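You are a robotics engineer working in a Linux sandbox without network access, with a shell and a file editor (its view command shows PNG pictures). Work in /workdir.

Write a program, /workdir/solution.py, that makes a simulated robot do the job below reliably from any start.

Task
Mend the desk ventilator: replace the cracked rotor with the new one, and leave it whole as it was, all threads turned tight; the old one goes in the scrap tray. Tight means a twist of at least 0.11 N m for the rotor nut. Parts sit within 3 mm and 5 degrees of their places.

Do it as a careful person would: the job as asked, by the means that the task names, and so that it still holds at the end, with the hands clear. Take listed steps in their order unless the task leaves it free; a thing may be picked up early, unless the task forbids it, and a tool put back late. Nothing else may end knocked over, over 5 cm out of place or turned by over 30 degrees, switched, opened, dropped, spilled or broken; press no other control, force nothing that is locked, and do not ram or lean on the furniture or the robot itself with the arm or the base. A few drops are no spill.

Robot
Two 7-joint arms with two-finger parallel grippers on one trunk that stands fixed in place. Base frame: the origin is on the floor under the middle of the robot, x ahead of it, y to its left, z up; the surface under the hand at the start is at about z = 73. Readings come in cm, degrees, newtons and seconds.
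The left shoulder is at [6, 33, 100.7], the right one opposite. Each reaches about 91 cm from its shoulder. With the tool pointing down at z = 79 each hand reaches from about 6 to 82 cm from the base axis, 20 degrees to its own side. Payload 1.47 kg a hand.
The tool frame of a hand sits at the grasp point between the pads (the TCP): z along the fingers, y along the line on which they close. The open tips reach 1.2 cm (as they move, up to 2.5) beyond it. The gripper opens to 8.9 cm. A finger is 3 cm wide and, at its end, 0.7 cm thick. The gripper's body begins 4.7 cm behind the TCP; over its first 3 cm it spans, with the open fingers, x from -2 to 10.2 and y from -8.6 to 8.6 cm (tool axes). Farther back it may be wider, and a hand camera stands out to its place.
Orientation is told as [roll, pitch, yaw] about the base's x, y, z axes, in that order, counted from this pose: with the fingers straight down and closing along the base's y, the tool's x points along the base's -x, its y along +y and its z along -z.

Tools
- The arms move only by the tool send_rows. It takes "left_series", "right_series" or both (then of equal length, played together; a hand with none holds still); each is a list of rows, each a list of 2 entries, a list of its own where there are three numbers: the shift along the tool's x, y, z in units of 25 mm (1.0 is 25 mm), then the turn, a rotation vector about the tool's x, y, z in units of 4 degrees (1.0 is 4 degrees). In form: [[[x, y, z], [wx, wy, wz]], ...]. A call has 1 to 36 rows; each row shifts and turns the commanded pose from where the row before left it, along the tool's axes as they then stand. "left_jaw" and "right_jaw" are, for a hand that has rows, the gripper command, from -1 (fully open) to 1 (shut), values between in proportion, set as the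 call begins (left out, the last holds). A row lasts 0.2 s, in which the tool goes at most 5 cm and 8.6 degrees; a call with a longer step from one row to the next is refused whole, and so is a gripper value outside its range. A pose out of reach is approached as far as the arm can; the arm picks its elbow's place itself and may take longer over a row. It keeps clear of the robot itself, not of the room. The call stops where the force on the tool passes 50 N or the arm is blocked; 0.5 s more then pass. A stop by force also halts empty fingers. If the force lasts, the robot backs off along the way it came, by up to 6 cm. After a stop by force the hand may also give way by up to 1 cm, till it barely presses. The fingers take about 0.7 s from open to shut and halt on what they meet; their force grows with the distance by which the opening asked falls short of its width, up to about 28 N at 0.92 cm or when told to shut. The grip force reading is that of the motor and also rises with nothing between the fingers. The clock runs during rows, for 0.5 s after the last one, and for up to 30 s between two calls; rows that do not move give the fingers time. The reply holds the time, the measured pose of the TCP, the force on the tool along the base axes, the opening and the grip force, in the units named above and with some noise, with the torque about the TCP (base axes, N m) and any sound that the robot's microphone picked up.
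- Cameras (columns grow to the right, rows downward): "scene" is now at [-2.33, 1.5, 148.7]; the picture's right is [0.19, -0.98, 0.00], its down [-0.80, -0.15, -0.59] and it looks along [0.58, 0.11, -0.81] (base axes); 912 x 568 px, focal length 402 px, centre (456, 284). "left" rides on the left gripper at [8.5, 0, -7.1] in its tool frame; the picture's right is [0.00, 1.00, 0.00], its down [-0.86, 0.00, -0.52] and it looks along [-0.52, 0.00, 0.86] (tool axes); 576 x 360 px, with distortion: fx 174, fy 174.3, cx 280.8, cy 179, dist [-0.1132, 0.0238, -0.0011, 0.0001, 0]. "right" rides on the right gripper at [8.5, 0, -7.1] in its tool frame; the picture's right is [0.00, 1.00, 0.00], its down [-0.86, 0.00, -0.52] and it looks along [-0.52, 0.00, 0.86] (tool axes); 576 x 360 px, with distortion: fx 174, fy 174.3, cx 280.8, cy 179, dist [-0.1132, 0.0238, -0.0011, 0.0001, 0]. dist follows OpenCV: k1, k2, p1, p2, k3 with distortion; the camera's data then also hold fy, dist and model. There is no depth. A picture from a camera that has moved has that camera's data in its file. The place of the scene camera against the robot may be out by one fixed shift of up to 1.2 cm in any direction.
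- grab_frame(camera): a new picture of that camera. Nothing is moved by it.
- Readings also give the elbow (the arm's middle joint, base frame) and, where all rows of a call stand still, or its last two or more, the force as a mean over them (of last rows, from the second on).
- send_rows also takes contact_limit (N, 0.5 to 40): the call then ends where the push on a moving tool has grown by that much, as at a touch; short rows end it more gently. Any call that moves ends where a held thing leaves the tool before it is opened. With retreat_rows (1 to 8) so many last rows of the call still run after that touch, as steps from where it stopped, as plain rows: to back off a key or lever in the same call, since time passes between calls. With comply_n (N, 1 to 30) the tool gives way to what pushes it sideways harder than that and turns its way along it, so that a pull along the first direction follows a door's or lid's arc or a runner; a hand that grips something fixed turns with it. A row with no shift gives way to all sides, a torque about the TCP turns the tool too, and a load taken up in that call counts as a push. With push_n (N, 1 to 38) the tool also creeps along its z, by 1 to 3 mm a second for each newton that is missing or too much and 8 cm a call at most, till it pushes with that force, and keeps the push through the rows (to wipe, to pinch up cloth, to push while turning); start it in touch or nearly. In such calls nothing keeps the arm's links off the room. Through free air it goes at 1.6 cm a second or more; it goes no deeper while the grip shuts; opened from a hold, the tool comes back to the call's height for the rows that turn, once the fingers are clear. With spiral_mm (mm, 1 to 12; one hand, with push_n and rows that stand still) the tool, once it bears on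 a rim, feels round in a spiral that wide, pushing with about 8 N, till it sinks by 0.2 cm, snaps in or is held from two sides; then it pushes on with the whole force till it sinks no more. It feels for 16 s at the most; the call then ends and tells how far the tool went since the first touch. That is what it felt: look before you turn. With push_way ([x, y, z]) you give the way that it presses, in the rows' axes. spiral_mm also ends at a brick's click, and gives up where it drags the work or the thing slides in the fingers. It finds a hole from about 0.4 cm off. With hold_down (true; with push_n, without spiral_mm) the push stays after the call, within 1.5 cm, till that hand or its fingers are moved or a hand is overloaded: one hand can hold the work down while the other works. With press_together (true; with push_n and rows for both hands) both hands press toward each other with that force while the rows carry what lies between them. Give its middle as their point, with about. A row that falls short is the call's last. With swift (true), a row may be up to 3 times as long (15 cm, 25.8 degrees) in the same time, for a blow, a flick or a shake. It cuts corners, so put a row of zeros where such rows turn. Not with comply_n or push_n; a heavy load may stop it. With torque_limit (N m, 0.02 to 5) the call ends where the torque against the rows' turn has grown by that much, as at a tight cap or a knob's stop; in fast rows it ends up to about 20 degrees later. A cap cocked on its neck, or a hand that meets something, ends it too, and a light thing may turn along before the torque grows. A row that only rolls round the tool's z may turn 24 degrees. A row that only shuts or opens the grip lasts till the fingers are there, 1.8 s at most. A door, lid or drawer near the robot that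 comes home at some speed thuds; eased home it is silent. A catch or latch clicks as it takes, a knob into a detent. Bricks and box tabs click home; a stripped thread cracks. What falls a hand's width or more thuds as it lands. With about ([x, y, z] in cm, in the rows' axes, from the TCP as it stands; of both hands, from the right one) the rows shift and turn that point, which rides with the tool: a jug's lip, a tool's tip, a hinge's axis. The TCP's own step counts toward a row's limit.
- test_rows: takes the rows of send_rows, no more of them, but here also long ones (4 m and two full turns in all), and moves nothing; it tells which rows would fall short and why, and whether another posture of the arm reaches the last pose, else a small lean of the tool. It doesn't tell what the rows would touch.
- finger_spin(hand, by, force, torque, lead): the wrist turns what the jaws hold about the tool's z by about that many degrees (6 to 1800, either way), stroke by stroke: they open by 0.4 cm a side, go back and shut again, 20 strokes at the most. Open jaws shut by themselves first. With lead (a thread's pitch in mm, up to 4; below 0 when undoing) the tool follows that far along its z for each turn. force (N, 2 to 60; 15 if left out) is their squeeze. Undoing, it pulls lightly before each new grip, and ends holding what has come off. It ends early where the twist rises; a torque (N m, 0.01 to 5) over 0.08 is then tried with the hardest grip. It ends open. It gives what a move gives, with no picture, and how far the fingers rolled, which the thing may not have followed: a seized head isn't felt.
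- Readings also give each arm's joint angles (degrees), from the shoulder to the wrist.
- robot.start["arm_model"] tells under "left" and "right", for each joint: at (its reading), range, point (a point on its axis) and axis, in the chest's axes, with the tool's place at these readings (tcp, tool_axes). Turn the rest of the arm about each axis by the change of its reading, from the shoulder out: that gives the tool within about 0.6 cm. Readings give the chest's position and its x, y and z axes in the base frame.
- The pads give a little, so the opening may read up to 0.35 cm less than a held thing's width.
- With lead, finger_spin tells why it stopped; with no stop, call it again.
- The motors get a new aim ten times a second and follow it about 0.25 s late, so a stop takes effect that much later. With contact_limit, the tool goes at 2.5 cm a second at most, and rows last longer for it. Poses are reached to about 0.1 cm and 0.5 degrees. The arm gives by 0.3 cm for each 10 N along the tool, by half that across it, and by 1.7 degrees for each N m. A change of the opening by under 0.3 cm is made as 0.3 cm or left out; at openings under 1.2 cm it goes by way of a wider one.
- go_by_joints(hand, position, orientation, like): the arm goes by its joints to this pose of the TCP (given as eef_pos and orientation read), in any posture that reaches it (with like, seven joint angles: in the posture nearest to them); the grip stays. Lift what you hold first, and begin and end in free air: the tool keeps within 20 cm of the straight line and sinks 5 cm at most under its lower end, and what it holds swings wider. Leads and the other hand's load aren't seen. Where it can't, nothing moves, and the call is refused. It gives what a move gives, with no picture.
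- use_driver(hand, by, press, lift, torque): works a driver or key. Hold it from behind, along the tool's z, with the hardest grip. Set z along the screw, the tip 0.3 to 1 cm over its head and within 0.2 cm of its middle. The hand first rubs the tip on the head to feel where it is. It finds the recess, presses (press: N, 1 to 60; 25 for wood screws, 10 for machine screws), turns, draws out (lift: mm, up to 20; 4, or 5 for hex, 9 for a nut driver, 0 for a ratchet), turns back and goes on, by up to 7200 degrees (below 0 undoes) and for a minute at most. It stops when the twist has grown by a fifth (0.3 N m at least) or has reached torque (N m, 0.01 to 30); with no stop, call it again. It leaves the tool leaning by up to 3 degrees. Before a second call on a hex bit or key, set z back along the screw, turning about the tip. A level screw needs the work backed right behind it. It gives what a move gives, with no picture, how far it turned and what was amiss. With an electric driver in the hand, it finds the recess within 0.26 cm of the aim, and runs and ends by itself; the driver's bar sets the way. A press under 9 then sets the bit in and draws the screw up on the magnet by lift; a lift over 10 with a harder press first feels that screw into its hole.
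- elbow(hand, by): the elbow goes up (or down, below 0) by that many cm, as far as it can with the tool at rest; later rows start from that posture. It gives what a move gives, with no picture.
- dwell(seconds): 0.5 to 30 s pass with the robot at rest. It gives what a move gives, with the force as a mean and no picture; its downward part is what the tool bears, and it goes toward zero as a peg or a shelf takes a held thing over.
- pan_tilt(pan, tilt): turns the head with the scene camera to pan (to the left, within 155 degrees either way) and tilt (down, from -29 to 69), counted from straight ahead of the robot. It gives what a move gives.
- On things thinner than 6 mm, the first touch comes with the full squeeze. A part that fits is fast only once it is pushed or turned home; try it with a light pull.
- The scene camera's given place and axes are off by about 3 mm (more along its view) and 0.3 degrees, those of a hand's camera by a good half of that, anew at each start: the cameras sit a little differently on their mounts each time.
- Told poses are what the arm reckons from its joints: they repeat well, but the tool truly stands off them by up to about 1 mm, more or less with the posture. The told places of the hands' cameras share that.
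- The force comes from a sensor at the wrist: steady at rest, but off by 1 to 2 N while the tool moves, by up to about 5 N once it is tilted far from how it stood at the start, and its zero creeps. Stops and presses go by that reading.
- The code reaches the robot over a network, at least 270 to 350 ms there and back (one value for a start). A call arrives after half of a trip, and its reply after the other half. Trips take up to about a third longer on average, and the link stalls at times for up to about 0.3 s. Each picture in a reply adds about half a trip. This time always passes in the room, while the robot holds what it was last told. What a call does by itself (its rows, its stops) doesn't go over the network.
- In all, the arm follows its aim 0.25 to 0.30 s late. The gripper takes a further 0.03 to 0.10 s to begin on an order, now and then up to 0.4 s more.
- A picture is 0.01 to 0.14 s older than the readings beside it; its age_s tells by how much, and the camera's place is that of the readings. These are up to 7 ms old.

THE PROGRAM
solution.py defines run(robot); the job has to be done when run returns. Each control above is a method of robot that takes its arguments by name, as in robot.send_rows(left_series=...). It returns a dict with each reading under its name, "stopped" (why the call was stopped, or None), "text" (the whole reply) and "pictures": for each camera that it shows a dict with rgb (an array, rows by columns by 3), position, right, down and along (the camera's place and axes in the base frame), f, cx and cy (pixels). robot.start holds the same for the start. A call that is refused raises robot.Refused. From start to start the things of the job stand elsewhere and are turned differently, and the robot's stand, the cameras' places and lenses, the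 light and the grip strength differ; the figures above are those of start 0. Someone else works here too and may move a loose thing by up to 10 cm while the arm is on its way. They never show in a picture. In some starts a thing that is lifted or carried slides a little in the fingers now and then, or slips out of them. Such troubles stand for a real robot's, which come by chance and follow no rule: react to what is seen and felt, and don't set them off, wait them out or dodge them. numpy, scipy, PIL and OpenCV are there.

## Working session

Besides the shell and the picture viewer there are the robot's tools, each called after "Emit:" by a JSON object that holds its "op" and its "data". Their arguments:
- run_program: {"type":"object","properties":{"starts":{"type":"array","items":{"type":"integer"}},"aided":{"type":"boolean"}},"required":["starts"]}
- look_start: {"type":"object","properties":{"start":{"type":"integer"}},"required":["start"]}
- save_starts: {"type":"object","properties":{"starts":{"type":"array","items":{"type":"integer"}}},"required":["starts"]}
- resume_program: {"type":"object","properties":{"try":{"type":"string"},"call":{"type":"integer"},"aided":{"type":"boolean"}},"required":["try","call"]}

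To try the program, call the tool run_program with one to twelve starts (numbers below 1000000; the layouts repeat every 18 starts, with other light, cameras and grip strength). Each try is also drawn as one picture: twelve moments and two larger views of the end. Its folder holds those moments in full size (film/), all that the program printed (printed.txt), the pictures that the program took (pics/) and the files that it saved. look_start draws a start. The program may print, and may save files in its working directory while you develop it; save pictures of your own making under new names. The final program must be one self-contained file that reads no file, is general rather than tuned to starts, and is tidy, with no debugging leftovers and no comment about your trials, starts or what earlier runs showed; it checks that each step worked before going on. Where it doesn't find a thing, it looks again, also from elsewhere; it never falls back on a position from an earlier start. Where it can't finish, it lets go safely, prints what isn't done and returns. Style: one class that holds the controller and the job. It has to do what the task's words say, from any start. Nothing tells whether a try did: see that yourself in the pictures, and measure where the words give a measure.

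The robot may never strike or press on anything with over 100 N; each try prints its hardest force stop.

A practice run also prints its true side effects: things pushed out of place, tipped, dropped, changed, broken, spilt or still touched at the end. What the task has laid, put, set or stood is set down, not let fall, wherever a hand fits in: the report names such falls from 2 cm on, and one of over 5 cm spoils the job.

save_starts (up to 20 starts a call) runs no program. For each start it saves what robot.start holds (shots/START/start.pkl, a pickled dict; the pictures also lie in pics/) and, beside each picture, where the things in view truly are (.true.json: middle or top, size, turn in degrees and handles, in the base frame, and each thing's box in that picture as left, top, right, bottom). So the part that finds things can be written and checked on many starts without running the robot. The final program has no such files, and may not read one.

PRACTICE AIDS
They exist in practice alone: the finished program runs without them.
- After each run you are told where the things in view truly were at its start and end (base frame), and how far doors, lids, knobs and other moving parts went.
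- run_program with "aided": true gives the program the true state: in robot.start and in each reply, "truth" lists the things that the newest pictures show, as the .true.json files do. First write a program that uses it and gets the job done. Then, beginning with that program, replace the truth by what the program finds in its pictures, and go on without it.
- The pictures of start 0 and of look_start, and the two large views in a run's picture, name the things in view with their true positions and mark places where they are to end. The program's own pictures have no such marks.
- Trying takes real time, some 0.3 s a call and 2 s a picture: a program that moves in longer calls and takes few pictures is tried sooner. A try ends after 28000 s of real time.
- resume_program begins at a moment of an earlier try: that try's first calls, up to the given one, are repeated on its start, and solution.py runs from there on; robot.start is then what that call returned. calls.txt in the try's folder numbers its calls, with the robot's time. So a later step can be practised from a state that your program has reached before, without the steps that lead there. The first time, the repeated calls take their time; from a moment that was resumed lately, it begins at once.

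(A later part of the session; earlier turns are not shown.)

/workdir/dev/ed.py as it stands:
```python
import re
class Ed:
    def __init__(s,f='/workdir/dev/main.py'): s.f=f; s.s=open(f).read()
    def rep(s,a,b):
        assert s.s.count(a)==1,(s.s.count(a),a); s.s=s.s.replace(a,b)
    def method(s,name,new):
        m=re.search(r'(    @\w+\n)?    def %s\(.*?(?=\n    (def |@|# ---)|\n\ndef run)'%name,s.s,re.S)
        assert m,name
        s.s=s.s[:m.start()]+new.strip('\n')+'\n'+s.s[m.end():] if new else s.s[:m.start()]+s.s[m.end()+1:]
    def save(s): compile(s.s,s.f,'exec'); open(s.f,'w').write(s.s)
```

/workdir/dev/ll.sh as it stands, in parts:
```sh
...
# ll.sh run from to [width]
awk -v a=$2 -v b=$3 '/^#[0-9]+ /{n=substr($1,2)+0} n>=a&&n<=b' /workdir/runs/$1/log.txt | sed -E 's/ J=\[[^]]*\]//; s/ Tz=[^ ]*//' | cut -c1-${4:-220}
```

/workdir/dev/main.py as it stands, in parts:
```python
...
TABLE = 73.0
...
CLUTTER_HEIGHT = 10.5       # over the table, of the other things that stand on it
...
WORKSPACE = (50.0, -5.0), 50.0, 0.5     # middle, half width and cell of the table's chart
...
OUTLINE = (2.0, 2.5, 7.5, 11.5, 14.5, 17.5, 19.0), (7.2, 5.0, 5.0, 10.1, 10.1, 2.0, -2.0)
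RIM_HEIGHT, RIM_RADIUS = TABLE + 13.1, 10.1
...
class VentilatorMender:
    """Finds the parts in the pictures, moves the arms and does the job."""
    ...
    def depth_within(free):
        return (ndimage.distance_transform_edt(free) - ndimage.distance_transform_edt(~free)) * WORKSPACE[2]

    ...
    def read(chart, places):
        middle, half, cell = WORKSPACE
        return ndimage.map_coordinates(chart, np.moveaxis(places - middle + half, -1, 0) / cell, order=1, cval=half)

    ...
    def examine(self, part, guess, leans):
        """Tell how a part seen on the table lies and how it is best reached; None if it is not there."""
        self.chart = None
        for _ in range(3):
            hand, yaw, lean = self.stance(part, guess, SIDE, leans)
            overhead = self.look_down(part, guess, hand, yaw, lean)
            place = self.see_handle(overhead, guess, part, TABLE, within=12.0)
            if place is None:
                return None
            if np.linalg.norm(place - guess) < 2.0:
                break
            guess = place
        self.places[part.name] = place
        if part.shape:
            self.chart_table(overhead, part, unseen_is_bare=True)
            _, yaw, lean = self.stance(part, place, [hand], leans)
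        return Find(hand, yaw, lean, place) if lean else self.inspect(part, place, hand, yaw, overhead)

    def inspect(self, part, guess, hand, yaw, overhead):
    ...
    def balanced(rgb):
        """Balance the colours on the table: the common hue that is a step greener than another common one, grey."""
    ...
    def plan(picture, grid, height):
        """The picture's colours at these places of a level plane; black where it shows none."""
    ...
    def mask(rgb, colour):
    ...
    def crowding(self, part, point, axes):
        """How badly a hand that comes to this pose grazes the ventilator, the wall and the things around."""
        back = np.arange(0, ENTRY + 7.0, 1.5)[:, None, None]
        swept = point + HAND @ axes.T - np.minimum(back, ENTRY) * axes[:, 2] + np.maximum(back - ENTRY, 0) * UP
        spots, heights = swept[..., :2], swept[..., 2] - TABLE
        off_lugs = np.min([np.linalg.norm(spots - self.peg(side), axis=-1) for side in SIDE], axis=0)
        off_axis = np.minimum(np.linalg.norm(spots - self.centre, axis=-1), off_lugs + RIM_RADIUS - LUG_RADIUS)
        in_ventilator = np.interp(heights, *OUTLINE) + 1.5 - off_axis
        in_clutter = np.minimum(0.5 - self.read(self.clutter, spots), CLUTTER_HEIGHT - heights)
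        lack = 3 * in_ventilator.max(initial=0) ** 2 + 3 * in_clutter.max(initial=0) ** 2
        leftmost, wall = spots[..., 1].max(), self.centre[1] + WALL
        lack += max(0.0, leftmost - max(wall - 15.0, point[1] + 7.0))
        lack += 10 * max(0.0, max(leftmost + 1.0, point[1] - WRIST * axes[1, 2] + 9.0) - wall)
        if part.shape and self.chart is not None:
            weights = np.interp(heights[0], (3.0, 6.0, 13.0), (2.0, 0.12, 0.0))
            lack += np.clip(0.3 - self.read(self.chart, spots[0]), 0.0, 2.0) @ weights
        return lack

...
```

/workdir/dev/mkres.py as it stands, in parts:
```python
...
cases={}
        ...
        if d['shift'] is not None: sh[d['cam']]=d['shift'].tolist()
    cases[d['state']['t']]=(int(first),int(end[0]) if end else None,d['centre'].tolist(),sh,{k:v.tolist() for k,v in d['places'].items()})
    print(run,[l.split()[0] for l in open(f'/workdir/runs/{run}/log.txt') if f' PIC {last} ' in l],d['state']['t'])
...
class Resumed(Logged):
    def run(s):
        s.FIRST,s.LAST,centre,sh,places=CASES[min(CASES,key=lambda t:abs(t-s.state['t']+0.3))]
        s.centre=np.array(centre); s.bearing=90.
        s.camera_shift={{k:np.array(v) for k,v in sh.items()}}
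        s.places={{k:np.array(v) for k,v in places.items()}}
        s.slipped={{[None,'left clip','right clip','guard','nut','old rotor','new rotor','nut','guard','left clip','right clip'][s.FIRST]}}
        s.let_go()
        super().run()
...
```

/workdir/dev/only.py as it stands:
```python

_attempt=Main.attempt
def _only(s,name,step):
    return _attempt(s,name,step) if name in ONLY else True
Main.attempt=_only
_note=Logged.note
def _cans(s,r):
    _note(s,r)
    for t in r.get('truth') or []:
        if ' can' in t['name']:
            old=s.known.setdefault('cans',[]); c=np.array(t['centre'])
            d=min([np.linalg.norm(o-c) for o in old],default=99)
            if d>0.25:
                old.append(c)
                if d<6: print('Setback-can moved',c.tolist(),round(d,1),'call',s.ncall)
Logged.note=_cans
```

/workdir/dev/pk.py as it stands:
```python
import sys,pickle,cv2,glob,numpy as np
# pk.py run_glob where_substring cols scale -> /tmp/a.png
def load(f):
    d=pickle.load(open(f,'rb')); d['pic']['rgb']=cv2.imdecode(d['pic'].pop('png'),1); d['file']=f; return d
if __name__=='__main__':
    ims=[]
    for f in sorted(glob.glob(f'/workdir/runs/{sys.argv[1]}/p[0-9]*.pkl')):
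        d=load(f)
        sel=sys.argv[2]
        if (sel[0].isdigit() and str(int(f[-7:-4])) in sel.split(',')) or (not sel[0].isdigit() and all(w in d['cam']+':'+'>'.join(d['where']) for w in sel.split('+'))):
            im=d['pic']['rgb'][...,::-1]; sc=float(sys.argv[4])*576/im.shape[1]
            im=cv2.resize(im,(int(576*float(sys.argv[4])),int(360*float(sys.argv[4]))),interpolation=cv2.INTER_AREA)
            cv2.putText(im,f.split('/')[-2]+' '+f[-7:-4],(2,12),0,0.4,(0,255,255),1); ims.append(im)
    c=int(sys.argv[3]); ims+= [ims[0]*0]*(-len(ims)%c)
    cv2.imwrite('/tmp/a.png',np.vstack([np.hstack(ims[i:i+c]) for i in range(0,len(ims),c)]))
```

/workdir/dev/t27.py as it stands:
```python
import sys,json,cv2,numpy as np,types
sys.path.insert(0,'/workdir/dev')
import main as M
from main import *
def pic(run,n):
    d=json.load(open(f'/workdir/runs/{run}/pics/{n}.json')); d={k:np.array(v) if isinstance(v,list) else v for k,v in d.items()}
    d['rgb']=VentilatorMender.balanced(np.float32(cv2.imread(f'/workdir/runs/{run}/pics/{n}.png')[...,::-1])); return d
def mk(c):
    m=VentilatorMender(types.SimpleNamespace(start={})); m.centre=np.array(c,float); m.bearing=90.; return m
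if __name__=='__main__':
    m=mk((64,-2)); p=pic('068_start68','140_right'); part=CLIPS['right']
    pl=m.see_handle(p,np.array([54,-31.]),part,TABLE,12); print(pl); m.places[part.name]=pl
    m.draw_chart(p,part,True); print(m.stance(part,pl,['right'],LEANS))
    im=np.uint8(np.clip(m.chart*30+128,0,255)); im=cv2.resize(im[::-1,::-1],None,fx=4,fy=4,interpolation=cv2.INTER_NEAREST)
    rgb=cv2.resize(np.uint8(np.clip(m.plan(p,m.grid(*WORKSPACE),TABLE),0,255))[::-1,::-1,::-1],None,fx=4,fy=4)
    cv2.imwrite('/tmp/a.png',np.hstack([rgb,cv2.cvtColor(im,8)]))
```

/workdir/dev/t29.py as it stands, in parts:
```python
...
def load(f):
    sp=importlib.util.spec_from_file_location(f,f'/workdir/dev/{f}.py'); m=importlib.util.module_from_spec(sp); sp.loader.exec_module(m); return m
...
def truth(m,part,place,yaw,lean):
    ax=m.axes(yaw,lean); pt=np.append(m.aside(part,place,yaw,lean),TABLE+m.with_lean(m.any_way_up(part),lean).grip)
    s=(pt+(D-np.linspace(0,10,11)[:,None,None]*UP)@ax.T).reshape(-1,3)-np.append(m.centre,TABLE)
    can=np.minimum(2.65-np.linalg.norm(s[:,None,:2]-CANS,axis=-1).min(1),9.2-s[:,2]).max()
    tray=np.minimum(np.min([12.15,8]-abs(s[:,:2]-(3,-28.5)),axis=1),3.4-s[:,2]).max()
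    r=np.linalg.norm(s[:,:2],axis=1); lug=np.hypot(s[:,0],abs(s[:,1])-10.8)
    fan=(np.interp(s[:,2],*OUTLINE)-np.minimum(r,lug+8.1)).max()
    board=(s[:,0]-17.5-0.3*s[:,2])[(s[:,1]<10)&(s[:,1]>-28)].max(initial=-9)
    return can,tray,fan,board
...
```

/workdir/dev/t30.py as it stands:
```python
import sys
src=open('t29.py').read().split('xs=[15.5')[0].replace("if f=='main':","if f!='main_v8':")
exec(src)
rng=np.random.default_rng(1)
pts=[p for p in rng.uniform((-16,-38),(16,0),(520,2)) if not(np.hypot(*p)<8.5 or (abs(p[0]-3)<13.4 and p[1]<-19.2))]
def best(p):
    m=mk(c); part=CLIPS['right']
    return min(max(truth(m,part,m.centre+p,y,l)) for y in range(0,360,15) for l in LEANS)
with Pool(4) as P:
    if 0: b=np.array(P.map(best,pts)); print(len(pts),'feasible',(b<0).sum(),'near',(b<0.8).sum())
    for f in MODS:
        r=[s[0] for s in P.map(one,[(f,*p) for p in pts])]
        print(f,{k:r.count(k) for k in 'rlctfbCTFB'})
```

```bash
cd /workdir/dev && python - <<'E'
from ed import Ed
e=Ed()
e.method('chart_clutter','''
    def chart_clutter(self, pictures):
        """Chart the wide patches round the ventilator over which no low line of sight reaches the table."""
        grid = self.grid(*WORKSPACE)
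        tall = (np.linalg.norm(grid - self.centre, axis=-1) > RIM_RADIUS) & (grid[..., 0] > self.centre[0] - 35.0)
        for rgb in (self.plan(picture, grid, TABLE + height) for picture in pictures for height in (0, 3.5, 7)):
            tall &= ~ndimage.binary_opening(self.mask(rgb, "table") & ~self.mask(rgb, "teal"), iterations=4)
        labels, _ = ndimage.label(tall)
        areas = np.bincount(labels.ravel()) * WORKSPACE[2] ** 2
        self.clutter = self.depth_within(~tall | (areas[labels] < 250.0))
''')
e.rep("np.interp(heights, *OUTLINE) + 1.5 - off_axis","np.interp(heights, *OUTLINE) + 1.2 - off_axis")
e.rep("lack = 3 * in_ventilator.max(initial=0) ** 2 + 3 * in_clutter.max(initial=0) ** 2","lack = 4 * (in_ventilator.max(initial=0) ** 2 + in_clutter.max(initial=0) ** 2)")
e.save()
E
cat > t32.py <<'E'
from t27 import *
import glob
from pk import load
out=[]
for run in sorted(glob.glob('/workdir/runs/'+sys.argv[1])):
    ds=[load(f) for f in sorted(glob.glob(run+'/p0[01]*.pkl'))]
    cal=[i for i,d in enumerate(ds) if 'calibrate' in d['where']]
    yaw=lambda d:(d['cam'],round(d['state'][d['cam']+'_orientation'][2]/90))
    use=[i for i in cal if i+1 not in cal or yaw(ds[i+1])!=yaw(ds[i])]+[cal[-1]+1]
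    pics=[dict(ds[i]['pic'],rgb=VentilatorMender.balanced(np.float32(ds[i]['pic']['rgb']))) for i in use]
    m=mk(ds[use[-1]]['centre']); m.chart_clutter(pics); grid=m.grid(*WORKSPACE)
    rgb=np.uint8(np.clip(m.plan(pics[-1],grid,TABLE),0,255))[...,::-1].copy(); t=m.clutter<0
    rgb[t]=rgb[t]//2+np.uint8([0,110,110]); out.append(cv2.resize(rgb[:50:-1,::-1],None,fx=2,fy=2))
out+=[out[0]*0]*(-len(out)%4)
cv2.imwrite('/tmp/a.png',np.vstack([np.hstack(out[i:i+4]) for i in range(0,len(out),4)]))
E
python t32.py '069_*'; sed -i 's/lug+8.1)).max()/lug+8.1)).max()-0.4/' t29.py; python t30.py main_v8 main; python t29.py main
```

```text
main_v8 {'r': 107, 'l': 4, 'c': 42, 't': 14, 'f': 3, 'b': 3, 'C': 52, 'T': 2, 'F': 10, 'B': 13}
main {'r': 157, 'l': 10, 'c': 14, 't': 10, 'f': 19, 'b': 4, 'C': 0, 'T': 2, 'F': 20, 'B': 14}
main
           2      -2      -6      -9     -11     -13     -15     -17     -19     -22     -25     -28     -32     -36
  15 B180 +0 B180 +0 B180 +0 B195+15 B195+15 B180+15 B165+15 B150+15 T135+15    .       .       .       .       .   
  13 f285-45 f 75-45 f240+35 r240+35 r225+25 r225+15 r165+15 r135+15 T120+15    .       .       .       .       .   
  10 F270-45 f105-45 f105-25 r255+25 r255+15 r255 +0 r240 +0 r255 +0 r 90+15    .       .       .       .       .   
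   7    .       .    f120-35 r135-25 r135-15 f165 +0 r225 +0 r 60+15 t 75+15    .       .       .       .       .   
   4    .       .       .    r135-35 F210+35 f165-15 F225 +0 c 75 +0 t 90 +0    .       .       .       .       .   
   0    .       .       .    F 45-45 l 30-45 l  0-45 f345-45 F 90 +0 t 90 +0    .       .       .       .       .   
  -4    .       .       .    r 45-45 r 45-35 r  0-35 r165+35 t165+35 t 90 +0    .       .       .       .       .   
  -7    .       .    r 60-45 r 60-35 r 60-25 r 60-15 r165+15 t150+15 c285 +0    .       .       .       .       .   
 -10 r345-35 r  0-45 r 60-35 r 75-25 r 75-15 r  0 +0 r 75 +0 r 75 +0 c345 +0 c330 +0 r180+15 r180+15 r180+15 c 45 +0
 -12 r  0-35 r  0-35 r 60-25 r 90-15 r 90 +0 r 90 +0 r 90 +0 r 90 +0 r345 +0 r345 +0 c345 +0 r165+15 r165+15 r 45 +0
 -14 r  0-15 r  0-15 r 90-15 r 90 +0 r 90 +0 r 90 +0 r 90 +0 r 90 +0 r 90 +0 r105 +0 r 30 +0 r 30 +0 r 45 +0 r 60 +0
 -16 r120 +0 r 60 +0 r 75 +0 r 90 +0 r 90 +0 r 90 +0 r 90 +0 r 90 +0 r 90 +0 r 90 +0 r 90 +0 r 75 +0 r 90 +0 r 90 +0
```

View /tmp/a.png

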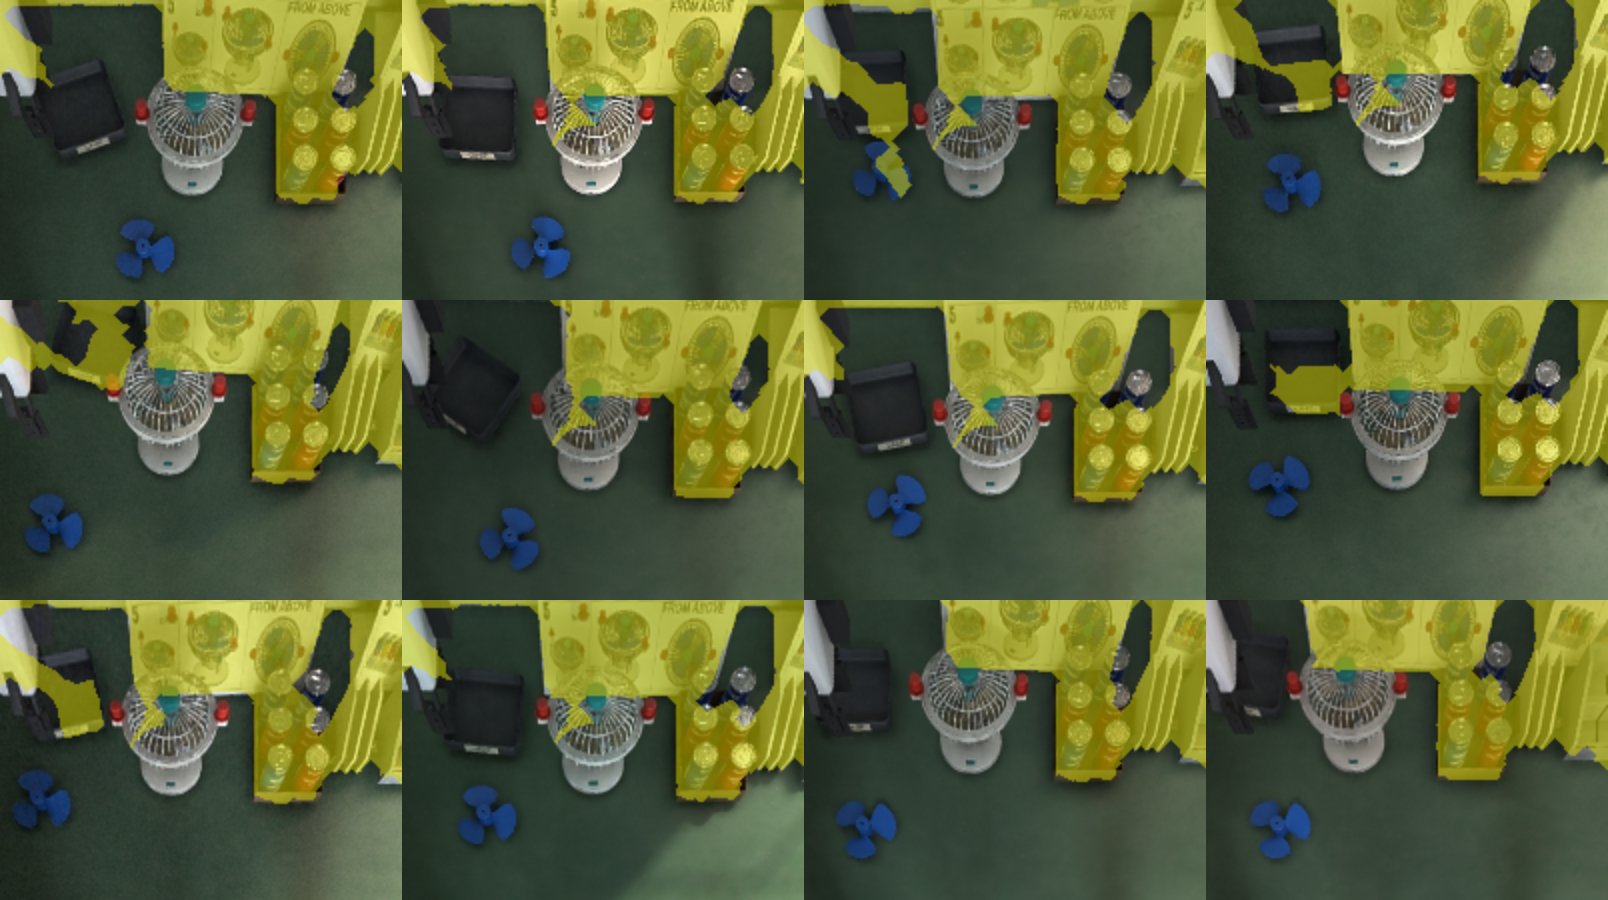

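```bash
cd /workdir/dev && python - <<'E'
from ed import Ed
e=Ed()
e.rep('''        labels, _ = ndimage.label(tall)
        areas = np.bincount(labels.ravel()) * WORKSPACE[2] ** 2
        self.clutter = self.depth_within(~tall | (areas[labels] < 250.0))
''','''        self.clutter = self.depth_within(~ndimage.grey_opening(tall, size=25))
''')
e.rep('''        in_ventilator = np.interp(heights, *OUTLINE) + 1.2 - off_axis
        in_clutter = np.minimum(0.5 - self.read(self.clutter, spots), CLUTTER_HEIGHT - heights)
        lack = 4 * (in_ventilator.max(initial=0) ** 2 + in_clutter.max(initial=0) ** 2)
''','''        lack = 4 * np.max(np.interp(heights, *OUTLINE) + 1.2 - off_axis, initial=0) ** 2
''')
e.rep('''        if part.shape and self.chart is not None:
''','''        if part.shape:
            inside = np.minimum(0.5 - self.read(self.clutter, spots), CLUTTER_HEIGHT - heights)
            lack += 4 * inside.max(initial=0) ** 2
        if part.shape and self.chart is not None:
''')
e.save()
E
python t32.py '069_*'; python t30.py main;  cd ..; python dev/mkres.py 069_start2:12:2:3 067_start4:$(grep -B3 "Setback-drop right clip" runs/067_start4/log.txt | grep PIC | awk '{print $3}'):2:3 067_start7:$(grep -B3 "Setback-drop right clip" runs/067_start7/log.txt | grep PIC | awk '{print $3}'):2:3
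```

```text
main {'r': 159, 'l': 10, 'c': 17, 't': 11, 'f': 18, 'b': 4, 'C': 2, 'T': 1, 'F': 14, 'B': 14}
069_start2 ['#57'] 131.8
067_start4 ['#114'] 259.8
067_start7 ['#137'] 311.3
```

View /tmp/a.png

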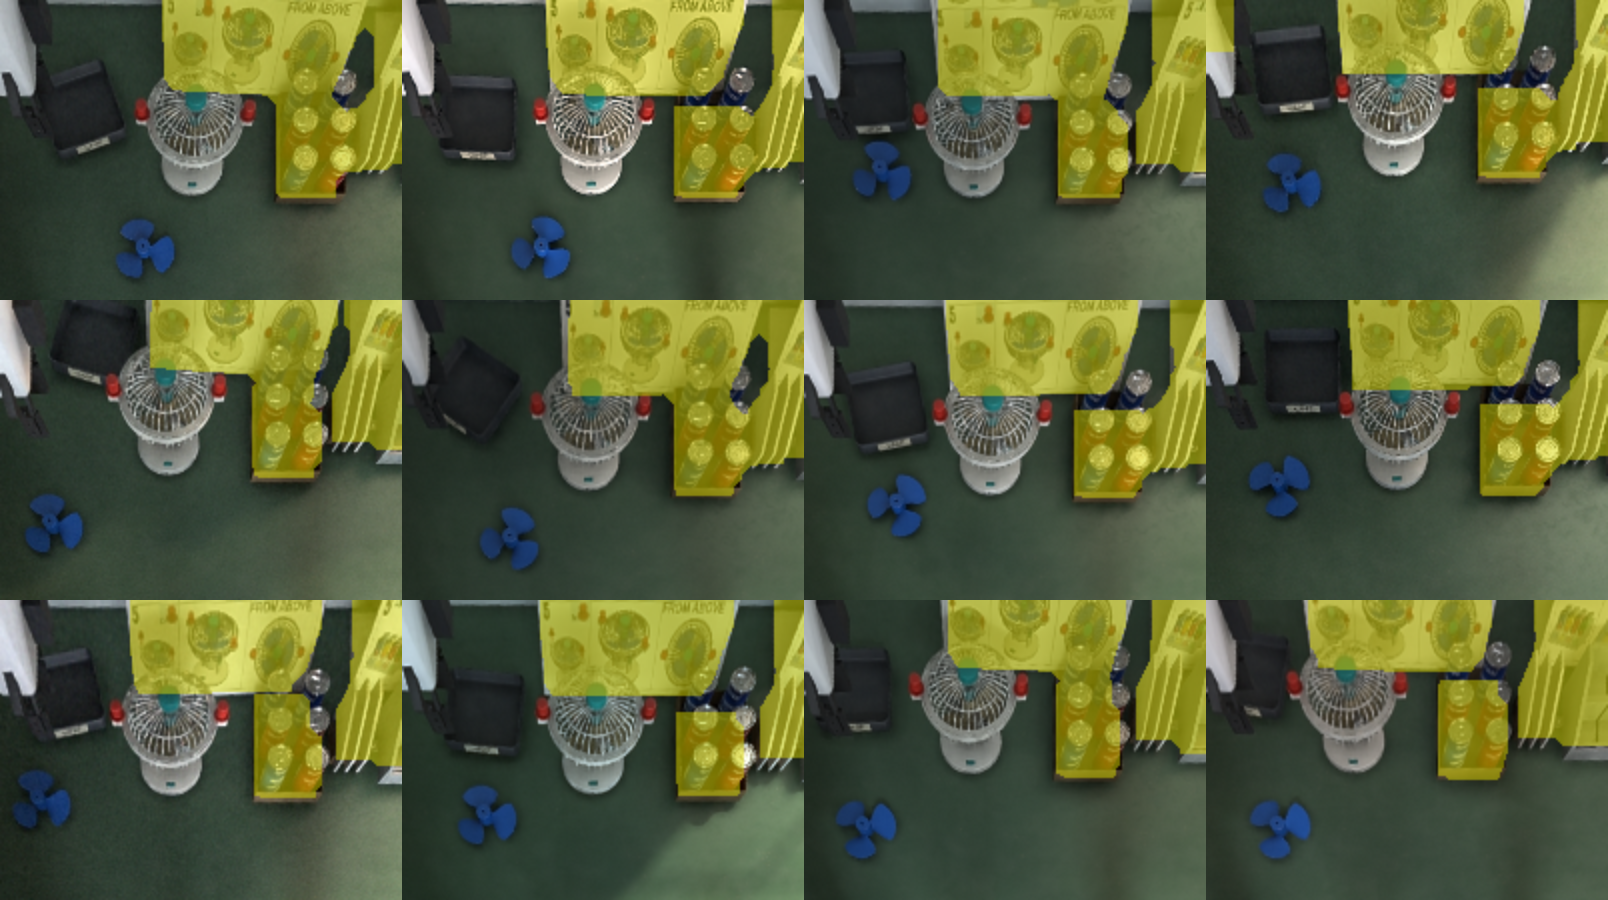

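```bash
cd /workdir/dev && sed -i 's/grey_opening(tall, size=25)/grey_opening(tall, size=21)/' main.py && python t32.py '069_*' && python - <<'E'
s=open('mkres.py').read()
s=s.replace("    cases[d['state']['t']]=(","""    import t27; from pk import load
    ds=[load(f) for f in sorted(glob.glob(f'/workdir/runs/{run}/p0[01]*.pkl'))]
    cal=[i for i,q in enumerate(ds) if 'calibrate' in q['where']]
    use=cal+[next(i for i,q in enumerate(ds) if i>cal[-1] and q['cam']=='scene')]
    m=t27.mk(d['centre']); m.chart_clutter([dict(ds[i]['pic'],rgb=m.balanced(np.float32(ds[i]['pic']['rgb']))) for i in use])
    cases[d['state']['t']]=(np.packbits(m.clutter>0).tobytes().hex(),""")
s=s.replace("        s.FIRST,s.LAST,centre","        free,s.FIRST,s.LAST,centre").replace("        s.centre=np.array(centre);","        s.clutter=s.depth_within(np.unpackbits(np.frombuffer(bytes.fromhex(free),np.uint8))[:201*201].reshape(201,201)>0)\n        s.centre=np.array(centre);")
open('mkres.py','w').write(s)
E
cd ..; python dev/mkres.py 069_start2:12:2:3 067_start4:$(grep -B3 "Setback-drop right clip" runs/067_start4/log.txt | grep PIC | awk '{print $3}'):2:3 067_start7:$(grep -B3 "Setback-drop right clip" runs/067_start7/log.txt | grep PIC | awk '{print $3}'):2:3; (cat dev/only.py; echo "ONLY=('take the right clip off',)") >> solution.py
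```

```text
069_start2 ['#57'] 131.8
067_start4 ['#114'] 259.8
067_start7 ['#137'] 311.3
```

View /tmp/a.png

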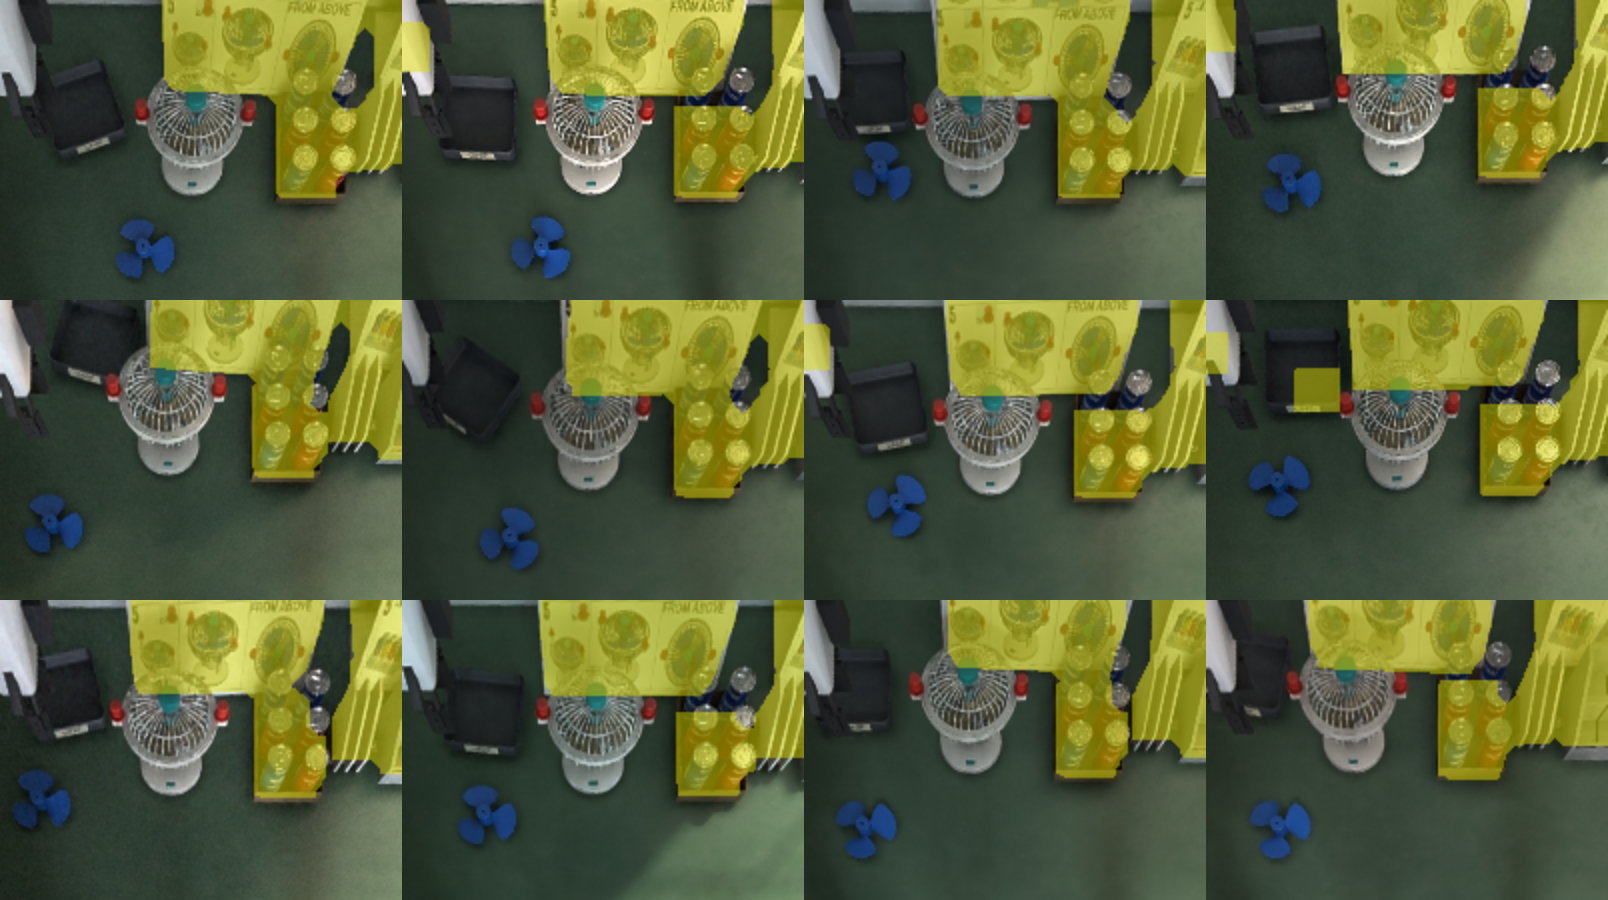

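Emit:
{"op": "resume_program", "data": {"try": "069_start2", "call": 57, "aided": true}}

```text
start 2: the program ran to its end; ended at 427 s after 127 calls; force stops 0; side effects: none; picture: runs/071_start2/film.png
truly, at the start (base frame, cm): new rotor middle [48.3, 21.4, 74.4], turned 82.0 degrees; front guard middle [59.0, -2.0, 87.9], turned -90.0 degrees; rotor nut middle [59.0, -2.0, 86.0], turned -90.0 degrees; guard clip middle [59.0, 8.8, 87.2], turned -90.0 degrees; guard clip middle [59.0, -12.8, 87.2], turned -90.0 degrees; cracked rotor middle [59.0, -2.6, 83.6], turned -90.0 degrees; scrap top [71.6, 23.5, 73.4], turned -79.0 degrees; herring can middle [53.7, -26.3, 77.8], turned -56.0 degrees; desk ventilator middle [59.0, -2.0, 80.1], turned -90.0 degrees; tomato paste can middle [53.7, -34.6, 77.8], turned -73.0 degrees; tomato paste can middle [62.0, -26.3, 77.8], turned -100.0 degrees
truly, at the end (base frame, cm): new rotor middle [48.3, 21.4, 74.4], turned 82.0 degrees; front guard middle [59.0, -1.9, 87.9], turned -91.0 degrees; rotor nut middle [59.0, -2.0, 86.0], turned -91.0 degrees; guard clip middle [59.1, 8.8, 87.2], turned -91.0 degrees; guard clip middle [40.0, -19.6, 74.0], turned 86.0 degrees; cracked rotor middle [59.0, -2.6, 83.6], turned -91.0 degrees; scrap top [71.6, 23.5, 73.4], turned -79.0 degrees; tomato paste can middle [53.7, -34.6, 77.8], turned -73.0 degrees; herring can middle [53.7, -26.3, 77.8], turned -56.0 degrees; tomato paste can middle [62.0, -34.6, 77.8], turned -88.0 degrees; divider middle [64.0, -42.7, 78.2], turned -90.0 degrees; divider middle [64.0, -45.5, 78.2], turned -90.0 degrees; divider middle [64.0, -48.3, 78.2], turned -90.0 degrees; tomato paste can middle [62.0, -26.3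, 77.8], turned -100.0 degrees; divider block middle [64.0, -45.5, 74.2], turned 0.0 degrees; card tray middle [62.0, -30.5, 74.7], turned -90.0 degrees
Setback in clearing the left hand: stopped in row 2 (left hand): the held thing left the tool; the commanded pose is now the measured one
Setback in 'take the right clip off': the right clip is not in the fingers
Done.
```

Emit:
{"op": "resume_program", "data": {"try": "067_start4", "call": 114, "aided": true}}

```text
start 4: the program ran to its end; ended at 688 s after 184 calls; force stops 0; side effects: none; picture: runs/072_start4/film.png
truly, at the start (base frame, cm): new rotor middle [49.2, 34.8, 74.4], turned -109.0 degrees; front guard middle [59.0, 3.0, 87.9], turned -90.0 degrees; rotor nut middle [59.0, 3.0, 86.0], turned -90.0 degrees; guard clip middle [59.0, 13.8, 87.2], turned -90.0 degrees; guard clip middle [59.0, -7.8, 87.2], turned -90.0 degrees; cracked rotor middle [59.0, 2.4, 83.6], turned -90.0 degrees; scrap top [75.0, 29.5, 73.4], turned -77.0 degrees; herring can middle [53.7, -21.3, 77.8], turned -56.0 degrees; tomato paste can middle [53.7, -29.6, 77.8], turned -73.0 degrees; desk ventilator middle [59.0, 3.0, 80.1], turned -90.0 degrees; tomato paste can middle [62.0, -21.3, 77.8], turned -100.0 degrees; tomato paste can middle [62.0, -29.6, 77.8], turned -88.0 degrees; card tray middle [62.0, -25.5, 74.7], turned -90.0 degrees
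truly, at the end (base frame, cm): new rotor middle [49.2, 34.8, 74.4], turned -109.0 degrees; front guard middle [58.9, 3.2, 87.9], turned -91.0 degrees; rotor nut middle [58.9, 3.0, 86.0], turned -91.0 degrees; guard clip middle [38.1, 9.0, 74.0], turned -92.0 degrees; guard clip middle [40.0, -19.6, 74.0], turned -24.0 degrees; cracked rotor middle [58.9, 2.4, 83.6], turned -91.0 degrees; scrap top [75.0, 29.5, 73.4], turned -77.0 degrees; tomato paste can middle [53.7, -29.6, 77.8], turned -73.0 degrees; divider middle [64.0, -43.3, 78.2], turned -90.0 degrees; divider middle [64.0, -40.5, 78.2], turned -90.0 degrees; divider middle [64.0, -37.7, 78.2], turned -90.0 degrees; tomato paste can middle [62.0, -29.6, 77.8], turned -88.0 degrees; herring can middle [53.7, -21.3, 77.8], turned -56.0 degrees; desk ventilator middle [58.9, 3.0, 80.1], turned -91.0 degrees; divider block middle [64.0, -40.5, 74.2], turned 0.0 degrees; tomato paste can middle [62.0, -21.3, 77.8], turned -100.0 degrees
Setback in 'take the right clip off': the right clip is not in the fingers
Setback in 'take the right clip off': the right clip is not in the fingers
Done.
```

Emit:
{"op": "resume_program", "data": {"try": "067_start7", "call": 137, "aided": true}}

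```text
start 7: the program ran to its end; ended at 668 s after 158 calls; force stops 0; side effects: none; picture: runs/073_start7/film.png
truly, at the start (base frame, cm): new rotor middle [41.8, 26.5, 74.4], turned 166.0 degrees; front guard middle [64.0, 8.0, 87.9], turned -90.0 degrees; rotor nut middle [64.0, 8.0, 86.0], turned -90.0 degrees; guard clip middle [64.0, 18.8, 87.2], turned -90.0 degrees; guard clip middle [64.0, -2.8, 87.2], turned -90.0 degrees; cracked rotor middle [64.0, 7.4, 83.6], turned -90.0 degrees; scrap top [79.7, 33.5, 73.4], turned -100.0 degrees; herring can middle [58.7, -16.3, 77.8], turned -56.0 degrees; tomato paste can middle [58.7, -24.6, 77.8], turned -73.0 degrees; desk ventilator middle [64.0, 8.0, 80.1], turned -90.0 degrees; tomato paste can middle [67.0, -16.3, 77.8], turned -100.0 degrees; tomato paste can middle [67.0, -24.6, 77.8], turned -88.0 degrees
truly, at the end (base frame, cm): new rotor middle [41.8, 26.5, 74.4], turned 166.0 degrees; front guard middle [63.8, 7.9, 87.9], turned -90.0 degrees; rotor nut middle [64.0, 8.0, 86.0], turned -90.0 degrees; guard clip middle [42.5, 13.4, 74.0], turned -32.0 degrees; guard clip middle [40.9, -17.3, 74.0], turned -147.0 degrees; cracked rotor middle [63.9, 7.4, 83.6], turned -90.0 degrees; scrap top [79.7, 33.5, 73.4], turned -100.0 degrees; tomato paste can middle [58.7, -24.6, 77.8], turned -73.0 degrees; desk ventilator middle [64.0, 8.0, 80.1], turned -90.0 degrees; divider middle [69.0, -38.3, 78.2], turned -90.0 degrees; divider middle [69.0, -35.5, 78.2], turned -90.0 degrees; divider middle [69.0, -32.7, 78.2], turned -90.0 degrees; tomato paste can middle [67.0, -24.6, 77.8], turned -88.0 degrees; divider block middle [69.0, -35.5, 74.2], turned 0.0 degrees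; herring can middle [58.7, -16.3, 77.8], turned -56.0 degrees; tomato paste can middle [67.0, -16.3, 77.8], turned -100.0 degrees
Setback in 'take the right clip off': the right clip is not in the fingers
Done.
```

```bash
cd /workdir && sed -i 's/grey_opening(tall, size=21)/grey_opening(tall, size=25)/' dev/main.py && for r in 071_start2 072_start4 073_start7; do echo == $r; (grep -n "FIND" runs/$r/log.txt; grep -n -B3 "Setback in 'take" runs/$r/log.txt) | sort -n | grep -v "PIC\|look_from\|^--" | sed -E 's/ J=\[[^]]*\]//; s/ Tz=[^ ]*//; s/take_clip_off>put_aside>make_ready>//; s/attempt>//g' | cut -c1-200; done
```

```text
== 071_start2
48:      FIND right clip left 30 -45 [ 60.71 -12.39] 73.0 [0 0 1] true ([60.1, -12.8, 74.0], 180)
68-#64 269.2 fetch>park>travel l  p=[40.12,-19.48,95.12] o=[0.1,-0.2,29.9] F=[0.6,0.2,-0.3] gap=3.24 E=19 inhand [1.29,0.02,2.52] tilt 135 
69-#65 271.1 fetch>park>set_down l  p=[39.93,-19.55,84.12] o=[0.0,-0.1,30.0] F=[-0.1,-0.1,-0.3] gap=3.24 E=18 inhand [1.31,0.0,2.52] tilt 135 
70-#66 274.0 fetch>park>set_down l  p=[40.03,-19.47,79.26] o=[0.0,0.0,30.0] F=[0.0,0.3,-0.2] gap=0.0 E=17 inhand [4.84,3.68,5.26] tilt 0 ['stopped in row 11 (left hand): the held thing left the tool; 
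71:Setback in 'take the right clip off': the right clip is not in the fingers
104:      FIND right clip left 240 0 [ 33.97 -18.68] 73.0 [0. 0. 1.] true ([34.0, -18.7, 74.0], 0)
137:      FIND right clip right -270 0 [ 39.96 -19.56] 73.0 [0. 0. 1.] true ([40.0, -19.6, 74.0], 0)
== 072_start4
46:      FIND right clip right -105 25 [71.12 -6.08] 73.0 [0 0 1] true ([71.3, -6.3, 74.3], 110)
77:      FIND right clip right -270 0 [ 40.27 -23.96] 73.0 [ 0.9 -0.2 -0.3] true ([40.3, -23.9, 74.3], 110)
90-#84 449.2 move_tumbled>collect>take>shift r  p=[40.24,-23.98,76.65] o=[0.4,0.0,165.0] F=[0.2,0.3,0.4] gap=3.21 E=-32 
91-#85 450.8 move_tumbled>collect>take>rise>shift r  p=[40.21,-23.92,84.06] o=[0.4,0.0,165.0] F=[-0.1,0.2,0.5] gap=3.21 E=-31 inhand [0.11,0.04,1.56] tilt 109 
92-#86 452.4 move_tumbled>travel r  p=[39.65,-21.79,84.06] o=[0.1,-0.1,141.4] F=[0.4,0.3,0.6] gap=0.0 E=-31 inhand [-12.0,4.73,10.09] tilt 0 ['stopped in row 4 (right hand): the held thing left the to
93:Setback in 'take the right clip off': the right clip is not in the fingers
127:      FIND right clip left 240 0 [ 27.39 -17.95] 73.0 [0. 0. 1.] true ([27.3, -18.0, 74.0], 0)
136-#125 544.9 fetch>collect>grip>settle l  p=[27.49,-18.0,78.4] o=[0.0,0.0,-120.0] F=[0.2,-0.5,0.8] gap=5.28 E=18 
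137-#126 546.9 fetch>collect>grip l  p=[27.38,-17.9,75.87] o=[0.3,0.0,-120.0] F=[0.2,-0.7,0.8] gap=5.28 E=17 
138-#127 548.3 fetch>collect>grip>jaw l  p=[27.37,-17.91,75.89] o=[0.3,0.0,-120.0] F=[0.3,-0.7,0.7] gap=0.0 E=17 
139:Setback in 'take the right clip off': the right clip is not in the fingers
168:      FIND right clip left 210 -15 [ 28.61 -23.91] 73.0 [0 0 1] true ([28.6, -24.0, 74.0], 0)
199:      FIND right clip right -270 0 [ 40.01 -19.6 ] 73.0 [0. 0. 1.] true ([40.0, -19.6, 74.0], 0)
== 073_start7
43:      FIND right clip right -105 25 [74.1  -1.73] 73.0 [0 0 1] true ([74.2, -1.8, 74.0], 180)
74:      FIND right clip right -270 0 [ 44.52 -20.  ] 73.0 [ 0.  0. -1.] true ([44.6, -19.9, 74.0], 180)
137-#126 592.5 move_tumbled>tip>shift r  p=[44.84,-20.3,78.71] o=[-0.2,-25.3,130.0] F=[-0.4,-1.1,0.4] gap=3.26 E=-28 inhand [-0.04,0.05,2.13] tilt 110 
138-#127 595.8 move_tumbled>tip r  p=[43.37,-18.48,78.82] o=[0.2,50.2,130.3] F=[-0.1,0.4,0.2] gap=3.01 E=-21 inhand [-5.1,0.89,1.25] tilt 3 
139-#128 596.6 move_tumbled>tip>set_down r  p=[43.34,-18.46,78.79] o=[0.2,50.0,130.4] F=[0.1,0.6,0.0] gap=0.0 E=-21 inhand [-5.25,1.1,1.19] tilt 0 ['stopped in row 1 (right hand): the held thing left 
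140:Setback in 'take the right clip off': the right clip is not in the fingers
171:      FIND right clip right -270 0 [ 40.86 -17.35] 73.0 [0. 0. 1.] true ([40.9, -17.3, 74.0], 0)
```

```bash
cd /workdir && cp dev/main.py dev/main_v9.py && (cat dev/main.py dev/log.py dev/fumble.py dev/only.py; echo "SEED=41; COUNT=3; WEIGHTS=[2,1,0.7,1.5,0.5,0.5,1.5,0.7,2,1.5]; ONLY=['find the ventilator']+list(Fumble.STEPS)") > solution.py
```

```text
(no output)
```

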